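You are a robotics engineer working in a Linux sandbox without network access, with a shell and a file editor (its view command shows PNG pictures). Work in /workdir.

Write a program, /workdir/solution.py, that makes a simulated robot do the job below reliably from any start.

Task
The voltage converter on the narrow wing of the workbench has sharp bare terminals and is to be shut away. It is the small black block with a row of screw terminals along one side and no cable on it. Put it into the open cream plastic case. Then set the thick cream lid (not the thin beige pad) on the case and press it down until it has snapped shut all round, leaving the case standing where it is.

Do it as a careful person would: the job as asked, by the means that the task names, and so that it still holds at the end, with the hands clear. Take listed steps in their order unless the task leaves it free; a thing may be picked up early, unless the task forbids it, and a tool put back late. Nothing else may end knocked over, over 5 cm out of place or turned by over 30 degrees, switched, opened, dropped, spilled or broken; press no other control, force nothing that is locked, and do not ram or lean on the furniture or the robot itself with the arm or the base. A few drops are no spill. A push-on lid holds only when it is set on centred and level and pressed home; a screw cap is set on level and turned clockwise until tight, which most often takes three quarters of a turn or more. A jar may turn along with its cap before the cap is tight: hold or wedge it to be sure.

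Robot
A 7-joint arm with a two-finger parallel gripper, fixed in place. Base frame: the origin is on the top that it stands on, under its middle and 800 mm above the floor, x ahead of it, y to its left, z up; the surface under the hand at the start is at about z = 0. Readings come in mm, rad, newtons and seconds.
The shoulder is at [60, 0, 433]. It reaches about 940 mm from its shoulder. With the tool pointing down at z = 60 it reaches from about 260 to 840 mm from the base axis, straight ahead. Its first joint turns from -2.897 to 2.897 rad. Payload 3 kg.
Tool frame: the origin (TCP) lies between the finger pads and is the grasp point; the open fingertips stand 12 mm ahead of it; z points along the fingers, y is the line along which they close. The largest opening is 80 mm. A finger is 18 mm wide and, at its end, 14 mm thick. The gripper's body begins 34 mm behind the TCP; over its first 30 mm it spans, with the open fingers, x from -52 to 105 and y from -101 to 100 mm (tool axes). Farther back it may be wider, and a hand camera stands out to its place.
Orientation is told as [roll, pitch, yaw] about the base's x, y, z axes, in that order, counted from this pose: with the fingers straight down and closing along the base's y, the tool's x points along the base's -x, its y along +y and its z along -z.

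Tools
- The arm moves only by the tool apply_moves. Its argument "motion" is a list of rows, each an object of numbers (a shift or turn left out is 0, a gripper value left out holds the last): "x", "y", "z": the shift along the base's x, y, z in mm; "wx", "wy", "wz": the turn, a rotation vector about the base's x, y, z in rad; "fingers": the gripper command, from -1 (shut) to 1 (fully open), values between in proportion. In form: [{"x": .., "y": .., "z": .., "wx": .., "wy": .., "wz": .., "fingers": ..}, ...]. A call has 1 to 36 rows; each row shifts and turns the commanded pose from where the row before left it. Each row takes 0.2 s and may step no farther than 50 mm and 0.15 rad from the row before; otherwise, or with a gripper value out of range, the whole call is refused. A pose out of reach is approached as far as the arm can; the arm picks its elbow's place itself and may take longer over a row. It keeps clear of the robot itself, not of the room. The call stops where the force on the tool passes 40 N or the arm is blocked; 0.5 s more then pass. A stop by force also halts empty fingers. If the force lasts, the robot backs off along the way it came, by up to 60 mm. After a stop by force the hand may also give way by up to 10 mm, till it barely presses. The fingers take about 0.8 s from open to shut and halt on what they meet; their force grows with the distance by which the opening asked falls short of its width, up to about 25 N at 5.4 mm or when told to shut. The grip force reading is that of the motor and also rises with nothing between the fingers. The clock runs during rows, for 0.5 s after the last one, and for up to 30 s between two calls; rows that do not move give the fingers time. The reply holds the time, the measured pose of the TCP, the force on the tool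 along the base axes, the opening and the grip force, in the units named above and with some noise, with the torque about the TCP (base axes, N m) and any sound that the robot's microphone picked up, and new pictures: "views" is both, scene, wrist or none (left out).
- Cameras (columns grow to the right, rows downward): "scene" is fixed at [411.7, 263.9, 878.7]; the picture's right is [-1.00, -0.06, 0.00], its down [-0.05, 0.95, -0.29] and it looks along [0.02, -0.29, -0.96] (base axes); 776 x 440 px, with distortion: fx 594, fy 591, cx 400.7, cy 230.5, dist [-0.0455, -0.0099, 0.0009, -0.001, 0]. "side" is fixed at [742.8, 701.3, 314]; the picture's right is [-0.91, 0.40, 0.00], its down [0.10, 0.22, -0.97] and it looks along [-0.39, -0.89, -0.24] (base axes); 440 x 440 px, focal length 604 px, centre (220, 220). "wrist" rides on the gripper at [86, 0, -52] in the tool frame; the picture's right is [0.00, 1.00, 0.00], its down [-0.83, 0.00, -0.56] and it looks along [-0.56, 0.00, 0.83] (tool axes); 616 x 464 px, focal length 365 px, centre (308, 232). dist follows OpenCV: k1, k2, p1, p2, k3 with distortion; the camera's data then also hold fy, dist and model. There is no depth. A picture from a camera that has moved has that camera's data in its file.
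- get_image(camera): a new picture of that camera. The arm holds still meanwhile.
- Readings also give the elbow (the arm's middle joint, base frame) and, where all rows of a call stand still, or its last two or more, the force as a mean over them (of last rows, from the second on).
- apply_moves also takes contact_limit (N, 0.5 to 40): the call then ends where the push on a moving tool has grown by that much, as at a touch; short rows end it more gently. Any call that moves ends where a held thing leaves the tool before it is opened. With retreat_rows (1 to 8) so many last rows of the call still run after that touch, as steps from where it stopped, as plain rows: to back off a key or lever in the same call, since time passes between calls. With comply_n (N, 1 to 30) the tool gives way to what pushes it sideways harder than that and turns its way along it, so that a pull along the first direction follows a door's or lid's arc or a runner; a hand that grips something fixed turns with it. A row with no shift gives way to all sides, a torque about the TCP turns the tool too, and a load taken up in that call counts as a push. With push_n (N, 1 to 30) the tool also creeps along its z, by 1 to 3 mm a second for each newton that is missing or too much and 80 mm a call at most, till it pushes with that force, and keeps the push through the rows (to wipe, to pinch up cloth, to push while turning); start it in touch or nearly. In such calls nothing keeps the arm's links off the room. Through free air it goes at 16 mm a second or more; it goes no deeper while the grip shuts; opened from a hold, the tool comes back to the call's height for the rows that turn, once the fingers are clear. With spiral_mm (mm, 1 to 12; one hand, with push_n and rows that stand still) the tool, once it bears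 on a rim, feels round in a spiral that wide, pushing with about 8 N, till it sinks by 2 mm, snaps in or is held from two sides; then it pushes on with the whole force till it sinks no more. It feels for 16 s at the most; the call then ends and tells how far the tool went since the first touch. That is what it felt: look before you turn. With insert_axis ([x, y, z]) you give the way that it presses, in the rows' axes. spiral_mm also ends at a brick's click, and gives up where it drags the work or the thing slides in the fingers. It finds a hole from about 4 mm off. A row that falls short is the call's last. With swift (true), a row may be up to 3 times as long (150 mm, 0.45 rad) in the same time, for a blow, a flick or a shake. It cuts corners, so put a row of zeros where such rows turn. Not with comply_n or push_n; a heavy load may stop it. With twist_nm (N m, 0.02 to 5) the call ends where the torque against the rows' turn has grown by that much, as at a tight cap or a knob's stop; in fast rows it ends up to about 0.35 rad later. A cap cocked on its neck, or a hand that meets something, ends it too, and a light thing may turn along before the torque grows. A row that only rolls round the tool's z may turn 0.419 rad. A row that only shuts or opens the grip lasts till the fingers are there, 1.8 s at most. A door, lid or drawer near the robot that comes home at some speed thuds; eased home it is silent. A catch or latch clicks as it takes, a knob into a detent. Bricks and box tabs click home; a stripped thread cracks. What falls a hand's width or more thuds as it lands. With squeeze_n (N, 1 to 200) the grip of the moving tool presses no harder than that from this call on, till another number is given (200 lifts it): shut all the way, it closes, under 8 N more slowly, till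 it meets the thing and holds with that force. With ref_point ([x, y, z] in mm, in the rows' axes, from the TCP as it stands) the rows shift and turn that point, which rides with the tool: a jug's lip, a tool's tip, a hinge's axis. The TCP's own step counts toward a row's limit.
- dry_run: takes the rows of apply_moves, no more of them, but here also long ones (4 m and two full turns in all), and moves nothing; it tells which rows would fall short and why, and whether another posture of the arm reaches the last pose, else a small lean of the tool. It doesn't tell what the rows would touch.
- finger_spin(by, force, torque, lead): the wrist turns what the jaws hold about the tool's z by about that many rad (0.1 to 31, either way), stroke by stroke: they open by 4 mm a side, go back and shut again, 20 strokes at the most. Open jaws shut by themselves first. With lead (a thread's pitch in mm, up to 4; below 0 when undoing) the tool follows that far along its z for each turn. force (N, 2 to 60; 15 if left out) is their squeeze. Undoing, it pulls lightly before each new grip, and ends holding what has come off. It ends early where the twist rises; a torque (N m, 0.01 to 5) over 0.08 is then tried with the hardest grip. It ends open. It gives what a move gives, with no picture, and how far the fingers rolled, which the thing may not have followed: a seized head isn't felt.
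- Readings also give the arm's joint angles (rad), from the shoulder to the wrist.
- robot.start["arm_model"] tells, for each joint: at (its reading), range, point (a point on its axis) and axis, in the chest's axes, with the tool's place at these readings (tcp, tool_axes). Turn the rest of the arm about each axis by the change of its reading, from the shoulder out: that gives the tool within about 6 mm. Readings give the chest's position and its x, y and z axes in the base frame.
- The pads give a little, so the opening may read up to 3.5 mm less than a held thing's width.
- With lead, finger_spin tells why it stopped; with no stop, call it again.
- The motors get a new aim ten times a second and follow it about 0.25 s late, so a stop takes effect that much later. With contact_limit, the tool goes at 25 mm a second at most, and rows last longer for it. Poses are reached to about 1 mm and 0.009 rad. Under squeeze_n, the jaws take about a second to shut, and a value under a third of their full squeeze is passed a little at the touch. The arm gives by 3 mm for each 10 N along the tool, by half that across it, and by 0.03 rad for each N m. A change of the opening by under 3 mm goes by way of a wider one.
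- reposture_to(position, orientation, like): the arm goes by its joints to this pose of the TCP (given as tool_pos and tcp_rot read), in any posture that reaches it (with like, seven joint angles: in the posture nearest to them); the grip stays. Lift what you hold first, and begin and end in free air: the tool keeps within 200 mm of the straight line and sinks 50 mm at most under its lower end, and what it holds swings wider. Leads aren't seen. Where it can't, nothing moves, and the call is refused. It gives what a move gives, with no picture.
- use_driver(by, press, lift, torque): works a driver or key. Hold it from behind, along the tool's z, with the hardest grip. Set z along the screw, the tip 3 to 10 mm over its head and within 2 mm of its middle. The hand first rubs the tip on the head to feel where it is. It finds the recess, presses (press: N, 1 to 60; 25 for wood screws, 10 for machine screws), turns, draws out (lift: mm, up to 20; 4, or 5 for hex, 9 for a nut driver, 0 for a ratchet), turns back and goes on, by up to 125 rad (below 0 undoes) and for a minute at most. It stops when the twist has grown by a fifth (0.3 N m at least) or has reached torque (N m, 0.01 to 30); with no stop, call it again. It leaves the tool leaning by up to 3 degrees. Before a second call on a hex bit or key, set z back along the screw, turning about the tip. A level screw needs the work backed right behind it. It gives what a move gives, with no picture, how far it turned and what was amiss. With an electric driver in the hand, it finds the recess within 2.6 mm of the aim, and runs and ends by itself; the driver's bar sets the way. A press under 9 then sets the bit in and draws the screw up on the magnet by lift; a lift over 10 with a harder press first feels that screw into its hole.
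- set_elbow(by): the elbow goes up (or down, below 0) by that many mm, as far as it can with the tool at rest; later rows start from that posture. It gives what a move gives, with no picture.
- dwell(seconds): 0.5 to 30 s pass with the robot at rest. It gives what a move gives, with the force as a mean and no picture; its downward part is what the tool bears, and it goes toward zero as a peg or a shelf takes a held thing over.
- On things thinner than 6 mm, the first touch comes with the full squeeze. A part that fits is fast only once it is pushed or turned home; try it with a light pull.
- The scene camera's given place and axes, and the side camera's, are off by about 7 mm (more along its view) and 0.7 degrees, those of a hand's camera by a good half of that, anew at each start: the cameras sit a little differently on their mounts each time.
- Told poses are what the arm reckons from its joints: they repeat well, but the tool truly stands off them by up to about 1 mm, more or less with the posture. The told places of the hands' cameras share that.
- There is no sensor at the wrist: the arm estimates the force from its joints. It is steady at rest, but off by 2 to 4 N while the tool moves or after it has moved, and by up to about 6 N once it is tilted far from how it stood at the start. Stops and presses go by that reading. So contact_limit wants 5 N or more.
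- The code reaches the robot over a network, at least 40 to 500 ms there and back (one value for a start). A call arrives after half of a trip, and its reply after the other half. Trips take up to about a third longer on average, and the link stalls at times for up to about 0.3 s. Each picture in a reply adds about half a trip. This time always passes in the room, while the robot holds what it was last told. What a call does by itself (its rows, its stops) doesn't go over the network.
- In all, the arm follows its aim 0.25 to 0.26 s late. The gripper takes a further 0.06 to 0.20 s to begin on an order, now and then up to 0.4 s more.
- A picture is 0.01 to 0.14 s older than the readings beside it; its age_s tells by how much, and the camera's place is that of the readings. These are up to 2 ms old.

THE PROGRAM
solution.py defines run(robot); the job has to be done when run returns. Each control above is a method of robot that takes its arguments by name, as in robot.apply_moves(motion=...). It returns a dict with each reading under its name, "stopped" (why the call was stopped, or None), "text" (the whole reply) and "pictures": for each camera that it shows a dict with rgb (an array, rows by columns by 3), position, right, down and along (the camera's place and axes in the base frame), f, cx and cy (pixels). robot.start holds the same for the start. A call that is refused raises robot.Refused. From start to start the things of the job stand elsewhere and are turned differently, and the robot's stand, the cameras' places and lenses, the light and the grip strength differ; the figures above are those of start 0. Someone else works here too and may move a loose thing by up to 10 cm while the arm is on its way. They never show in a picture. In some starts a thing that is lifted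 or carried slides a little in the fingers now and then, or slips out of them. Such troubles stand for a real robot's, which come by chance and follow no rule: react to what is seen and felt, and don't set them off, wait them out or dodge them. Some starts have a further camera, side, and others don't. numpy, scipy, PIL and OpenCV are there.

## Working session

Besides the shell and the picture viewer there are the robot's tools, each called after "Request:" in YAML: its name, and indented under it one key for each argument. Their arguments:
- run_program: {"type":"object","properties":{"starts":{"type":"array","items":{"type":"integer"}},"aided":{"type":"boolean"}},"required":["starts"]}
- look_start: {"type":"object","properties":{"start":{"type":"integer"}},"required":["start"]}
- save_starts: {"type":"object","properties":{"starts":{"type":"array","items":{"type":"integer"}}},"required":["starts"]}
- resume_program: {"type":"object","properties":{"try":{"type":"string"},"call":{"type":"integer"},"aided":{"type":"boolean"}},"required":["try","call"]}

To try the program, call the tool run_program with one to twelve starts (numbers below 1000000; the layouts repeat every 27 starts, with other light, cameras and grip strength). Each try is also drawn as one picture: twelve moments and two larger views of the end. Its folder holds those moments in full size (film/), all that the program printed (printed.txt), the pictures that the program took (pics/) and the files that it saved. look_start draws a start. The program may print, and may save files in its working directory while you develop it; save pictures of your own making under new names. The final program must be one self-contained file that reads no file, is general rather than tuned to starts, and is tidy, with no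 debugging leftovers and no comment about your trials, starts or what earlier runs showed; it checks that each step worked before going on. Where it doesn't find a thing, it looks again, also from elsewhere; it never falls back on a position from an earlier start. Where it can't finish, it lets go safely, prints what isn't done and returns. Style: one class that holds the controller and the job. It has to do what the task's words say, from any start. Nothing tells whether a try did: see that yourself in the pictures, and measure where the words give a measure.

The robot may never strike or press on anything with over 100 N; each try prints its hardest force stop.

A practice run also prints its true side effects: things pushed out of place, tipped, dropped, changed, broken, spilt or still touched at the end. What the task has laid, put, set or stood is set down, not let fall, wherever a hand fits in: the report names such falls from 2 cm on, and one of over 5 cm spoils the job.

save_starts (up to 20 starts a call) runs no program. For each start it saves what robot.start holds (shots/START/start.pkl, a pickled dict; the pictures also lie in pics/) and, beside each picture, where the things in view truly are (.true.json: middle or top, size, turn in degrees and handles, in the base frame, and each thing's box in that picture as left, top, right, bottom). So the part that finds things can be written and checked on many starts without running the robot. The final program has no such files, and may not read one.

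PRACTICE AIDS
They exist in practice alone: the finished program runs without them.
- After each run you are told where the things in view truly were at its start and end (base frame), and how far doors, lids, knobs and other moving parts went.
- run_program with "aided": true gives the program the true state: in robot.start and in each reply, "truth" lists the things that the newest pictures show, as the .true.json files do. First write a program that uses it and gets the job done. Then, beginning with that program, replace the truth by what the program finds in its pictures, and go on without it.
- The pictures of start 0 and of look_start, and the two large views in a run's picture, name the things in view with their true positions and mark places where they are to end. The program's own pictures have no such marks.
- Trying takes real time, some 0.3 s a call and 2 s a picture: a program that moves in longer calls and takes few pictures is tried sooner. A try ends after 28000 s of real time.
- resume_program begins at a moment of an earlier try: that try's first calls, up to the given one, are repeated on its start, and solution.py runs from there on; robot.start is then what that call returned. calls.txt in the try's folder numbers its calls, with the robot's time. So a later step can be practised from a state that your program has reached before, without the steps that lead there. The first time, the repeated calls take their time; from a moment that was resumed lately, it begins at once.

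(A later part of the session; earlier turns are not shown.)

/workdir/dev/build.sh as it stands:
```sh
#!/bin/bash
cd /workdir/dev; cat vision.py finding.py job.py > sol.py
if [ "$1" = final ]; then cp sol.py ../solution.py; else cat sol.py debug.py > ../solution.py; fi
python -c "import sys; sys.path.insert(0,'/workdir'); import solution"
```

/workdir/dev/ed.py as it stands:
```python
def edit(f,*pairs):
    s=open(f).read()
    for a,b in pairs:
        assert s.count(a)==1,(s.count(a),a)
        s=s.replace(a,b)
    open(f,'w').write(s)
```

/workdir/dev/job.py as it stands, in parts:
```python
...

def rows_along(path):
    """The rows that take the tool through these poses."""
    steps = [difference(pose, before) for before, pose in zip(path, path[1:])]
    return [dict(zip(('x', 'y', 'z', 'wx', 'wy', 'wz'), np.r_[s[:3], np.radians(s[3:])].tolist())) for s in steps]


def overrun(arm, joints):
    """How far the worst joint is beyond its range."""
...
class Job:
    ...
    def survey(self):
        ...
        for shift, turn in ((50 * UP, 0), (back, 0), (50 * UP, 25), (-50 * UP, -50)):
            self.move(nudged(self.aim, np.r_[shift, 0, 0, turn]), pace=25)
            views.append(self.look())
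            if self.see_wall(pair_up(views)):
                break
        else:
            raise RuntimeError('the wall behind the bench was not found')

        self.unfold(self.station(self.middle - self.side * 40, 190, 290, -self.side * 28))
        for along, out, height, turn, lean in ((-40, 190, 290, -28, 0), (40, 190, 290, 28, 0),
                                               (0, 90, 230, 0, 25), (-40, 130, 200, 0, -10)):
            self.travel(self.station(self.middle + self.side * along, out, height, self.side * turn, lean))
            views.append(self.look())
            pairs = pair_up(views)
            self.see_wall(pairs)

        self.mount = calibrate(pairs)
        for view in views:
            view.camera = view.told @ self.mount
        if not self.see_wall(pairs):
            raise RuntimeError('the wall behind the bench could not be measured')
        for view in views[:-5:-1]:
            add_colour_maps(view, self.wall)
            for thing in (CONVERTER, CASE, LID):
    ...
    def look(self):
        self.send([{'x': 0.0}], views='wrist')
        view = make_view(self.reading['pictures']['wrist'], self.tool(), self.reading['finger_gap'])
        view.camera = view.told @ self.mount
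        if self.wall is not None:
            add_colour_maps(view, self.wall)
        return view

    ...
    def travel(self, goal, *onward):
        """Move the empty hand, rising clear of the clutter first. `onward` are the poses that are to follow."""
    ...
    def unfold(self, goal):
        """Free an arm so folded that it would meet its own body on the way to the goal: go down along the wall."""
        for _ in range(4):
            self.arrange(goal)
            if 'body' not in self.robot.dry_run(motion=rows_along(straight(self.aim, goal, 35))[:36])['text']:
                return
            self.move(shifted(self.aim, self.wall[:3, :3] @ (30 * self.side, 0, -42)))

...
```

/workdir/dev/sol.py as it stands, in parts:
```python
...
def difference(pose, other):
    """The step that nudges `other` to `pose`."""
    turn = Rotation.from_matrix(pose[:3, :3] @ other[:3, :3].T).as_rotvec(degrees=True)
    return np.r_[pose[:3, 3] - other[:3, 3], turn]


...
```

```bash
cd /workdir/dev && cat vision.py
```

```text
"""Shut the voltage converter away: into the cream case, lid on, pressed until it snaps.

Everything is found with the wrist camera, whose mounting error is worked out from its own
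pictures. The things lie close to a wall, so each grip is planned against the measured wall.
Lengths are in mm, angles in degrees unless said otherwise, and a pose is a 4 x 4 matrix.
"""
from itertools import combinations, product
from types import SimpleNamespace

import cv2
import numpy as np
from scipy.ndimage import maximum_filter1d
from scipy.optimize import least_squares, linprog
from scipy.spatial.transform import Rotation

UP = np.array([0.0, 0.0, 1.0])
LIKELY = 0.42       # the least likeness at which a thing counts as seen


# ---------------------------------------------------------------- poses

def pose_of(place=(0, 0, 0), yaw=0.0, axes=None):
    pose = np.eye(4)
    if axes is None:
        c, s = np.cos(np.radians(yaw)), np.sin(np.radians(yaw))
        axes = [[c, -s, 0], [s, c, 0], [0, 0, 1]]
    pose[:3, :3], pose[:3, 3] = axes, place
    return pose


def tool_pose(place, heading, lean=0.0):
    """Fingers down, the camera's side towards `heading`, the hand leaning that way by `lean`."""
    return pose_of(place, axes=Rotation.from_euler('xyz', [180, lean, heading], degrees=True).as_matrix())


def shifted(pose, by):
    return pose_of(pose[:3, 3] + by, axes=pose[:3, :3])


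def nudged(pose, step):
    """Shift by step[:3] and turn in place by the rotation vector step[3:]."""
    turn = Rotation.from_rotvec(step[3:], degrees=True).as_matrix()
    return pose_of(pose[:3, 3] + step[:3], axes=turn @ pose[:3, :3])


def small_move(step):
    return nudged(np.eye(4), np.asarray(step, float))


def difference(pose, other):
    """The step that nudges `other` to `pose`."""
    turn = Rotation.from_matrix(pose[:3, :3] @ other[:3, :3].T).as_rotvec(degrees=True)
    return np.r_[pose[:3, 3] - other[:3, 3], turn]


def straight(start, goal, pace):
    """Poses from start to goal, at most `pace` mm and 5 degrees apart."""
    step = difference(goal, start)
    count = int(np.ceil(max(np.linalg.norm(step[:3]) / pace, np.linalg.norm(step[3:]) / 5, 1)))
    return [nudged(start, step * k / count) for k in range(count + 1)]


def carry(pose, points):
    return np.asarray(points, float) @ pose[:3, :3].T + pose[:3, 3]


def yaw_of(pose):
    return np.degrees(np.arctan2(pose[1, 0], pose[0, 0]))


def tilt_of(pose):
    return np.degrees(np.arccos(np.clip(pose[2, 2], -1, 1)))


def wrap(angle, period=360.0):
    return (angle + period / 2) % period - period / 2


# ---------------------------------------------------------------- shapes

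def outline(x0, x1, y0, y1, z, corner=0.0):
    """The sides of a level rectangle, without the corners."""
    return ([((x0 + corner, y, z), (x1 - corner, y, z)) for y in (y0, y1)]
            + [((x, y0 + corner, z), (x, y1 - corner, z)) for x in (x0, x1)])


def rounded(x, y, z, radius=5.5):
    """The sides and corner chords of a level rectangle with rounded corners, about the origin."""
    a, b = radius * 0.1, radius * 0.55
    return outline(-x, x, -y, y, z, radius + 1) + [
        ((i * (x - a), j * (y - b), z), (i * (x - b), j * (y - a), z)) for i, j in product((-1, 1), repeat=2)]


def corners(box):
    return np.array(list(product(*zip(*box))), float)


def floor_of(box):
    """A fine grid of points on the bottom of a box."""
    xs, ys = (np.linspace(low, high, int((high - low) / 2.5) + 2) for low, high in np.transpose(box)[:2])
    return np.array(list(product(xs, ys, [box[0][2]])))


def shape(name, boxes, groups, **traits):
    """A thing as solid boxes and visible edges, the origin under its middle.

    Each group is a list of edges, the length of the pieces to cut them into, and the step in log
    tone that counts as half sure for them. A piece is kept as five sample points. Of the traits,
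    `seat` is the height of its place in or on the case, and `holds` are the parts to take it by,
    the best first, each with the height for the fingertips.
    """
    pieces, contrasts = [], []
    for edges, length, contrast in groups:
        for a, b in np.array(edges, float):
            count = max(1, round(np.linalg.norm(b - a) / length))
            share = (np.arange(5 * count) + 0.5) / (5 * count)
            pieces.append((a + share[:, None] * (b - a)).reshape(count, 5, 3))
            contrasts += [contrast] * count
    boxes = np.array(boxes, float)
    return SimpleNamespace(name=name, boxes=boxes, pieces=np.concatenate(pieces), contrasts=np.array(contrasts),
                           bounds=np.array([boxes[:, 0].min(0), boxes[:, 1].max(0)]),
                           underside=np.concatenate([floor_of(box) for box in boxes]), **traits)


def converter_shape(front=-10.2, back=27.1, side=24.1, tip=-23.8, fin=16.6, pitch=11.7, plate=1.0,
                    toe=-27.0, heel=-7.5, ear=31.5, top=22.8):
    """A block with a row of finned terminals on its -x side, standing on a mounting plate."""
    fins = pitch * np.arange(-2, 3)
    block, whole = np.array([((front, -side, 0), (back, side, top)), ((tip, -side, 0), (back, side, top))])
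    boxes = [block, ((toe, -ear, 0), (heel, ear, plate)),
             ((tip, fins[0], 0), (front, fins[-1], 9)), ((4, -ear + 1, 0), (13, ear - 1, plate))]
    boxes += [((tip, y - 0.5, 0), (front, y + 0.5, fin)) for y in fins]
    edges = outline(front, back, -side, side, top) + outline(front, back, -side, side, 0)
    edges += [((x, y, 0), (x, y, top)) for x in (front, back) for y in (-side, side)]
    edges += outline(toe, heel, -ear, ear, plate / 2, 2)
    edges += [((tip, y, fin), end) for y in fins for end in ((front, y, fin), (tip, y, 9))]
    return shape('converter', boxes, [(edges, 9, 0.08)], colour='dark', seat=2.7,
                 holds=[(whole, 6.0), (whole, 11.0), (block, 17.5)])


def shell(height):
    """The four walls of the case or the lid."""
    (x, y), (u, v) = OUTSIDE, CAVITY
    return [((-x, -y, 0), (-u, y, height)), ((u, -y, 0), (x, y, height)),
            ((-x, -y, 0), (x, -v, height)), ((-x, v, 0), (x, y, height))]


def case_shape(floor=1.9, rim=12.9):
    (x, y), (u, v) = OUTSIDE, CAVITY
    faint = rounded(x, y, rim) + rounded(x, y, 0) + outline(-u, u, -v, v, floor, 1)
    return shape('case', shell(rim) + [((-x, -y, 0), (x, y, floor))],
                 [(faint, 9, 0.02), (outline(-u, u, -v, v, rim, 1), 4, 0.06)], colour='cream')


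def lid_shape(ceiling=13.0, top=15.0):
    x, y = OUTSIDE
    whole = np.array([(-x, -y, 0), (x, y, top)])
    return shape('lid', shell(top) + [((-x, -y, ceiling), (x, y, top))],
                 [(rounded(x, y, top) + rounded(x, y, 0), 9, 0.02)], colour='cream', seat=14.0,
                 holds=[(whole, 2.5), (whole, 5.5), (whole, 8.5)])


OUTSIDE, CAVITY = (34.9, 49.75), (31.95, 46.8)      # half the size of the case, and of the room in it
CONVERTER, CASE, LID = converter_shape(), case_shape(), lid_shape()


def heights(points, things):
    """The height of the bench under each point, or of whichever of the (thing, pose) pairs lies there."""
    ground = np.zeros(len(points))
    for thing, pose in things:
        local = carry(np.linalg.inv(pose), points)[:, None, :2]
        over = ((local > thing.boxes[:, 0, :2]) & (local < thing.boxes[:, 1, :2])).all(-1)
        tops = carry(pose, np.c_[local[:, 0], (over * thing.boxes[:, 1, 2]).max(1)])[:, 2]
        ground = np.maximum(ground, tops * over.any(1))
    return ground


def settle(thing, pose, supports):
    """How the thing comes to rest when it is let down at this place: with its middle as low as can be."""
    level, under = pose_of(pose[:3, 3] * [1, 1, 0], yaw_of(pose)), 0.98 * thing.underside
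    ground = heights(carry(level, under), supports)
    if not ground.any():
        return level
    z, slope_x, slope_y = linprog([1, 0, 0], -np.c_[np.ones(len(under)), under[:, :2]], under[:, 2] - ground,
                                  bounds=(None, None)).x
    return level @ small_move((0, 0, z, np.degrees(np.arctan(slope_y)), -np.degrees(np.arctan(slope_x)), 0))


def finger_boxes(gap):
    """The two fingers in the tool frame."""
    inner = gap / 2 + 0.5
    boxes = np.array([((-10, inner, -6), (10, inner + 15, 13)), ((-11, inner + 5, -45), (11, inner + 32, 0))])
    return np.concatenate([boxes, np.sort(boxes * [1, -1, 1], axis=1)])


# ---------------------------------------------------------------- pictures

def make_view(picture, tool, gap):
    """A wrist picture with its told camera pose and log brightness, yellowness and redness."""
    axes = np.stack([picture[key] for key in ('right', 'down', 'along')], 1)
    told = pose_of(picture['position'], axes=Rotation.from_matrix(axes).as_matrix())
    red, green, blue = cv2.split(np.log(picture['rgb'].astype(np.float32) + 8))
    tones = cv2.merge([(red + green + blue) / 3, (red + green) / 2 - blue, red - green])
    view = SimpleNamespace(rgb=picture['rgb'], told=told, camera=told, tool=tool, f=picture['f'],
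                           centre=np.array([picture['cx'], picture['cy']]) - 0.5, tones=tones,
                           sharp=cv2.GaussianBlur(tones[..., :2] * np.float32([1, 2]), (0, 0), 0.7),
                           soft=cv2.GaussianBlur(tones, (0, 0), 1.5), spots=None, fingers=finger_boxes(gap))
    fingers = silhouette(view, view.fingers, tool)
    view.clear = 1 - cv2.dilate(fingers, np.ones((41, 41), np.uint8))
    return view


def project(view, points):
    local = (points - view.camera[:3, 3]) @ view.camera[:3, :3]
    return view.centre + view.f * local[..., :2] / np.maximum(local[..., 2:], 1.0)


def rays(view, pixels):
    return np.c_[(pixels - view.centre) / view.f, np.ones(len(pixels))] @ view.camera[:3, :3].T


def pick(image, pixels):
    """The image at these pixels (any leading shape); zero outside it."""
    grid = np.clip(pixels, -9, 9999).astype(np.float32).reshape(pixels.shape[0], -1, 2)
    values = cv2.remap(image, grid, None, cv2.INTER_LINEAR)
    return values.reshape(pixels.shape[:-1] + image.shape[2:])


def silhouette(view, boxes, pose):
    mask = np.zeros(view.rgb.shape[:2], np.uint8)
    for box in boxes:
        pixels = np.clip(project(view, carry(pose, corners(box))), -4000, 4000)
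        cv2.fillConvexPoly(mask, cv2.convexHull(np.round(pixels * 8).astype(np.int32)), 1, shift=3)
    return mask


def hidden(view, points, boxes, pose):
    """Which points lie behind the boxes, as seen from the camera."""
    back = np.linalg.inv(pose)
    eye = carry(back, view.camera[:3, 3])
    way = (carry(back, points) - eye)[:, None] + 1e-9
    enter, leave = (boxes[:, 0] + 0.25 - eye) / way, (boxes[:, 1] - 0.25 - eye) / way
    near, far = np.minimum(enter, leave).max(-1), np.maximum(enter, leave).min(-1)
    return ((near < far) & (near < 1) & (far > 0)).any(1)


# ---------------------------------------------------------------- camera mount and wall

def match_spots(view, other):
    """Pixel pairs that show the same spot in two views."""
    for v in (view, other):
        if v.spots is None:
            # Even out the contrast, so that the faint grain of a wall counts as much as anything else.
            detail = cv2.GaussianBlur(v.tones[..., 0], (0, 0), 0.7) - cv2.GaussianBlur(v.tones[..., 0], (0, 0), 12)
            detail /= np.sqrt(cv2.GaussianBlur(detail ** 2, (0, 0), 12) + 1e-4)
            finder = cv2.SIFT_create(contrastThreshold=0.03, enable_precise_upscale=True)
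            keys, words = finder.detectAndCompute(np.uint8(np.clip(128 + 45 * detail, 0, 255)), v.clear)
            v.spots = np.array([key.pt for key in keys]).reshape(-1, 2)
            v.words = np.sqrt(words / words.sum(1, keepdims=True)) if keys else None
    if min(len(view.spots), len(other.spots)) < 2:
        return np.zeros((0, 2)), np.zeros((0, 2))
    found = cv2.BFMatcher().knnMatch(view.words, other.words, k=2)
    good = [best for best, second in found if best.distance < 0.75 * second.distance]
    return view.spots[[m.queryIdx for m in good]], other.spots[[m.trainIdx for m in good]]


def pair_up(views):
    """The matched spots of every two views that stand apart."""
    return [(view, other, *match_spots(view, other)) for view, other in combinations(views, 2)
            if np.linalg.norm((view.told - other.told)[:3, 3]) > 20]


def calibrate(pairs):
    """The camera's true pose relative to its told one: that which makes matched rays meet best."""
    def misses(step):
        error, out = small_move(step), []
        for view, other, here, there in pairs:
            view.camera, other.camera = view.told @ error, other.told @ error
            a, b = rays(view, here), rays(other, there)
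            base = other.camera[:3, 3] - view.camera[:3, 3]
            across_a, across_b = np.cross(base, b) @ view.camera[:3, :2], np.cross(base, a) @ other.camera[:3, :2]
            size = np.sqrt((across_a ** 2).sum(1) + (across_b ** 2).sum(1))
            out.append(view.f * (a * np.cross(base, b)).sum(1) / size * min(1, np.sqrt(60 / max(len(a), 1))))
        return np.concatenate(out + [step * [0.15, 0.15, 0.15, 1.5, 1.5, 1.5]])

    step = np.zeros(6)
    for scale in (3.0, 1.0, 0.4):
        step = least_squares(misses, step, loss='cauchy', f_scale=scale, x_scale=[1, 1, 1, 0.1, 0.1, 0.1]).x
    return small_move(step)


def triangulate(pairs):
    """The matched spots in space, with a rough standard error for each."""
    points, errors = [np.zeros((0, 3))], [np.zeros(0)]
    for view, other, here, there in pairs:
        a, b = rays(view, here), rays(other, there)
        base, across = other.camera[:3, 3] - view.camera[:3, 3], np.cross(a, b)
        size = (across ** 2).sum(1) + 1e-12
        depth_a, depth_b = ((np.cross(base, way) * across).sum(1) / size for way in (b, a))
        end_a, end_b = view.camera[:3, 3] + depth_a[:, None] * a, other.camera[:3, 3] + depth_b[:, None] * b
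        good = (depth_a > 60) & (depth_a < 800) & (np.linalg.norm(end_a - end_b, axis=1) < 0.006 * depth_a)
        points.append((end_a + end_b)[good] / 2)
        errors.append((0.5 + 0.3 * depth_a / view.f / np.sqrt(size))[good])
    return np.concatenate(points), np.concatenate(errors)


def fit_wall(pairs, hand):
    """The upright plane with most spots on it, as a pose with y towards the hand; and their number."""
    points, errors = triangulate(pairs)
    keep = (points[:, 2] > 35) & (errors < 6)
    points, errors = points[keep, :2], errors[keep]
    if len(points) < 10:
        return None, 0
    best = (0, 0.0, 0.0)
    for angle in np.radians(np.arange(360.0)):
        normal = np.array([np.cos(angle), np.sin(angle)])
        offsets = np.sort(points @ normal)
        counts = (np.searchsorted(offsets, offsets + 8) - np.arange(len(offsets))) * (offsets < hand[:2] @ normal - 30)
        best = max(best, (counts.max(), angle, offsets[counts.argmax()] + 4))
    angle, offset = least_squares(lambda x: (points @ [np.cos(x[0]), np.sin(x[0])] - x[1]) / errors,
                                  best[1:], loss='cauchy', x_scale=[0.01, 1]).x
    return pose_of((offset * np.cos(angle), offset * np.sin(angle), 0), np.degrees(angle) - 90), best[0]


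# ---------------------------------------------------------------- finding things

def top_view(view, image, frame, xs, ys, z):
    """The image laid out on the level plane at height z, over a grid in the given frame."""
    x, y = np.meshgrid(xs, ys)
    return pick(image, project(view, carry(frame, np.stack([x, y, np.full(x.shape, z)], -1))))


def add_colour_maps(view, wall):
    """Mark what is cream, dark and bare bench, measured against the bench in the same picture."""
    along = carry(np.linalg.inv(wall), view.camera[:3, 3])[0]
    grid = (wall, along + np.arange(-300, 300, 3.0), np.arange(35, 200, 3.0), 0)
    tones = top_view(view, view.soft, *grid)[top_view(view, view.clear, *grid) > 0]
    if len(tones) < 50:
        tones = view.soft.reshape(-1, 3)
    tones = tones[tones[:, 0] > np.percentile(tones[:, 0], 85) - 0.45]
    levels = np.sort(tones[:, 1])
    counts = np.searchsorted(levels, levels + 0.025) - np.arange(len(levels))
    level = levels[np.flatnonzero(counts >= 0.4 * counts.max())[0]] + 0.02
    bench = np.median(tones[np.abs(tones[:, 1] - level) < 0.025], axis=0)
    bright, yellow, red = cv2.split(view.soft - bench)

    def above(value, limit, width):
        return np.clip((value - limit) / width + 0.5, 0, 1)

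    view.dark = above(-bright, 0.68, 0.3)
    view.cream = above(yellow, 0.1, 0.03) * above(-red, -0.11, 0.03) * above(bright, -1.0, 0.2)
    view.bare = above(bright, -0.55, 0.1) * above(-np.abs(yellow), -0.055, 0.02) * above(-np.abs(red), -0.05, 0.02)


def colour_match(view, thing, pose, others=()):
    """How well the thing's colour fills its outline and keeps out of a band round it, 0 to 1."""
    inside = silhouette(view, thing.boxes, pose)
    scale = view.f / np.linalg.norm(pose[:3, 3] - view.camera[:3, 3])
    away = cv2.distanceTransform(1 - inside, cv2.DIST_L2, 3) / scale
    inside, band = (inside & view.clear) > 0, (away > 2) & (away < 7) & (view.clear > 0)
    if inside.sum() < 50 or band.sum() < 50:
        return 0.0
    colour = getattr(view, thing.colour)
    filling = np.maximum(colour, view.dark) if thing is CASE else colour
    spilled = colour[band]
    if thing is CONVERTER:      # the shadow round it is dark too, but less so
        spilled *= view.soft[band, 0] < np.percentile(view.soft[inside, 0], 70) + 0.15
    for other, place in others:
        spilled *= 1 - silhouette(view, other.boxes, place)[band]
    return filling[inside].mean() * (1 - spilled.mean() ** 2)


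def blobs(view, wall, thing, count):
    """Rough level poses of patches that have the thing's colour and size."""
    cell, height = 3.0, 0.6 * thing.bounds[1, 2]
    along = carry(np.linalg.inv(wall), view.camera[:3, 3])[0]
    xs, ys = along + np.arange(-420, 420, cell), np.arange(-15, 330, cell)
    colour = top_view(view, getattr(view, thing.colour) * view.clear, wall, xs, ys, height)
    filling = colour
    if thing is CASE:
        filling = colour + 0.5 * top_view(view, view.dark * view.clear, wall, xs, ys, height)
    half = (25, 25) if thing is CONVERTER else thing.bounds[1, :2]
    u, v = np.meshgrid(*[np.arange(-24, 25) * cell] * 2)
    yaws, scores = np.arange(0, 180, 10), []
    for c, s in zip(np.cos(np.radians(yaws)), np.sin(np.radians(yaws))):
        out = np.maximum(np.abs(c * u + s * v) - half[0], np.abs(c * v - s * u) - half[1])
        inside, band = np.float32(out < -1), np.float32((out > 5) & (out < 13))
        scores.append(cv2.filter2D(filling, -1, inside / inside.sum(), borderType=cv2.BORDER_CONSTANT)
                      - cv2.filter2D(colour, -1, band / band.sum(), borderType=cv2.BORDER_CONSTANT))
    score, which, found = np.max(scores, 0), np.argmax(scores, 0), []
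    while len(found) < count and score.max() > 0.35:
        row, col = np.unravel_index(score.argmax(), score.shape)
        found.append(wall @ pose_of((xs[col], ys[row], 0), yaws[which[row, col]]))
        cv2.circle(score, (int(col), int(row)), int(1.3 * half[0] / cell), 0, -1)
    return found


def edge_profiles(view, thing, pose, reach, screens):
    """For each visible piece of edge: the edge strength across it, whether the thing's colour is
    beside that, and how the piece moves in the picture as the thing moves along its own axes."""
    points = carry(pose, thing.pieces)
    pixels = project(view, points)
    size = np.array(view.rgb.shape[1::-1])
    way = pixels[:, -1] - pixels[:, 0]
    length = np.linalg.norm(way, axis=1)
    seen = (length > 2) & ((pixels > 4) & (pixels < size - 5)).all((1, 2))
    for boxes, place in [(thing.boxes, pose), (view.fingers, view.tool)] + [(s.boxes, at) for s, at in screens]:
        seen &= ~hidden(view, points[:, ::2].reshape(-1, 3), boxes, place).reshape(-1, 3).any(1)
    if not seen.any():
        return np.zeros((0, 2 * reach + 1)), np.zeros((0, 2 * reach + 1)), np.zeros((0, 6))
    middle, normal = points[seen, 2], way[seen, ::-1] / length[seen, None] * [1, -1]
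    line = pixels[seen, :, None] + np.arange(-reach - 1, reach + 2)[:, None] * normal[:, None, None]
    line = np.clip(line, 0, size - 1)
    tones = pick(view.sharp, line).mean(1)
    strength = np.linalg.norm(tones[:, 2:] - tones[:, :-2], axis=-1) / (2 * thing.contrasts[seen, None])
    coloured = maximum_filter1d(pick(getattr(view, thing.colour), line).mean(1), 7)[:, 1:-1]
    axes = pose[:3, :3].T
    moves = list(axes) + [np.cross(np.radians(axis), middle - pose[:3, 3]) for axis in axes]
    motion = [((project(view, middle + 0.1 * move) - pixels[seen, 2]) * normal).sum(1) / 0.1 for move in moves]
    return strength, coloured, np.stack(motion, 1)


def fit_edges(view, thing, pose, spread, screens=()):
    """Fit the thing's edges to the view. Gives the pose and the mean edge evidence, 0 to 1.

    `spread` is how far off the pose may be, along and about the thing's own axes; zero holds a value.
    `screens` are other things, each with its pose, that may hide parts of this one.
    """
    spread, draw = np.array(spread, float), np.random.default_rng(0)
    free = spread > 0
    for share in (1.0, 0.5, 0.2) if free.any() else ():
        strength, coloured, motion = edge_profiles(view, thing, pose, 40, screens)
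        evidence = strength / (strength + 1) * (0.25 + 0.75 * coloured)
        evidence = np.max([gain * maximum_filter1d(evidence, width)
                           for width, gain in ((1, 1.0), (3, 0.85), (7, 0.6), (15, 0.35))], axis=0)
        rows, steps = np.arange(len(motion)), np.zeros((1, 6))
        for narrow, keep in ((1.0, 24), (0.4, 12), (0.2, 6), (0.08, 1)):
            tries = draw.uniform(-1, 1, (len(steps), 2400 // len(steps), 6)) * spread * share * narrow
            steps = np.r_[steps, (steps[:, None] + tries).reshape(-1, 6)]
            columns = np.clip(np.round(steps @ motion.T).astype(int) + 40, 0, 80)
            steps = steps[np.argsort(-evidence[rows, columns].sum(1), kind='stable')[:keep]]
        pose = pose @ small_move(steps[0])
    for slack in (2.0, 1.2, 0.8, 0.8):
        strength, _, motion = edge_profiles(view, thing, pose, 4, screens)
        if len(motion) < 6:
            return pose, 0.0
        inner = strength[:, 1:-1]
        peaks = inner * ((inner >= strength[:, :-2]) & (inner > strength[:, 2:]))
        value = peaks / (peaks + 1) / (1 + (np.arange(-3, 4) / (2 * slack)) ** 2)
        rows, best = np.arange(len(inner)), value.argmax(1)
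        left, top, right = (strength[rows, best + k] for k in range(3))
        offset = best - 3 + np.clip((right - left) / (2 * np.maximum(2 * top - left - right, 1e-6)), -0.5, 0.5)
        weight = value[rows, best] / np.sqrt(1 + (offset / slack) ** 2)
        system = np.r_[motion[:, free] * weight[:, None], np.diag(0.5 / spread[free])]
        step = np.zeros(6)
        step[free] = np.linalg.lstsq(system, np.r_[offset * weight, np.zeros(free.sum())], rcond=None)[0]
        pose = pose @ small_move(step)
    top = peaks[:, 2:5].max(1)
    return pose, float(np.mean(top / (top + 1)))
```

```bash
cd /workdir/dev && cat > /tmp/e1.py <<'EOF'
import sys; sys.path.insert(0,'/workdir/dev')
from ed import edit
edit('job.py',
('''def rows_along(path):
    """The rows that take the tool through these poses."""
    steps = [difference(pose, before) for before, pose in zip(path, path[1:])]
    return [dict(zip(('x', 'y', 'z', 'wx', 'wy', 'wz'), np.r_[s[:3], np.radians(s[3:])].tolist())) for s in steps]


''',''),
('''        self.unfold(self.station(self.middle - self.side * 40, 190, 290, -self.side * 28))
        for along, out, height, turn, lean in ((-40, 190, 290, -28, 0), (40, 190, 290, 28, 0),
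                                               (0, 90, 230, 0, 25), (-40, 130, 200, 0, -10)):
            self.travel(self.station(self.middle + self.side * along, out, height, self.side * turn, lean))
            views.append(self.look())
''','''        for along, out, height, turn, lean in ((-40, 190, 290, -28, 0), (40, 190, 290, 28, 0),
                                               (0, 90, 230, 0, 25), (-40, 130, 200, 0, -10)):
            station = self.station(self.middle + self.side * along, out, height, self.side * turn, lean)
            self.unfold(station)
            self.travel(station)
            views.append(self.look())
'''))
edit('vision.py',
('''def carry(pose, points):''','''def rows_along(path):
    """The rows that take the tool through these poses."""
    steps = [difference(pose, before) for before, pose in zip(path, path[1:])]
    return [dict(zip(('x', 'y', 'z', 'wx', 'wy', 'wz'), np.r_[s[:3], np.radians(s[3:])].tolist())) for s in steps]


def carry(pose, points):'''))
EOF
python /tmp/e1.py && ./build.sh && awk 'length>120' sol.py; sed -n 292,305p job.py
```

```text
        return [(other, self.seen[other.name]) for other in (CONVERTER, CASE, LID)
                if other is not thing and self.seen.get(other.name) is not None]

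    def by_wall(self, points):
        """Points as along the wall, out from it, and up."""
        return carry(np.linalg.inv(self.wall), points)

    def station(self, along, out, height, turn=0.0, lean=0.0):
        return self.wall @ tool_pose((along, out, height), 90 + turn, lean)

    def swivel(self, tool):
        return abs(wrap(yaw_of(tool) - yaw_of(self.wall) - 90))

    def clearance(self, tool):
```

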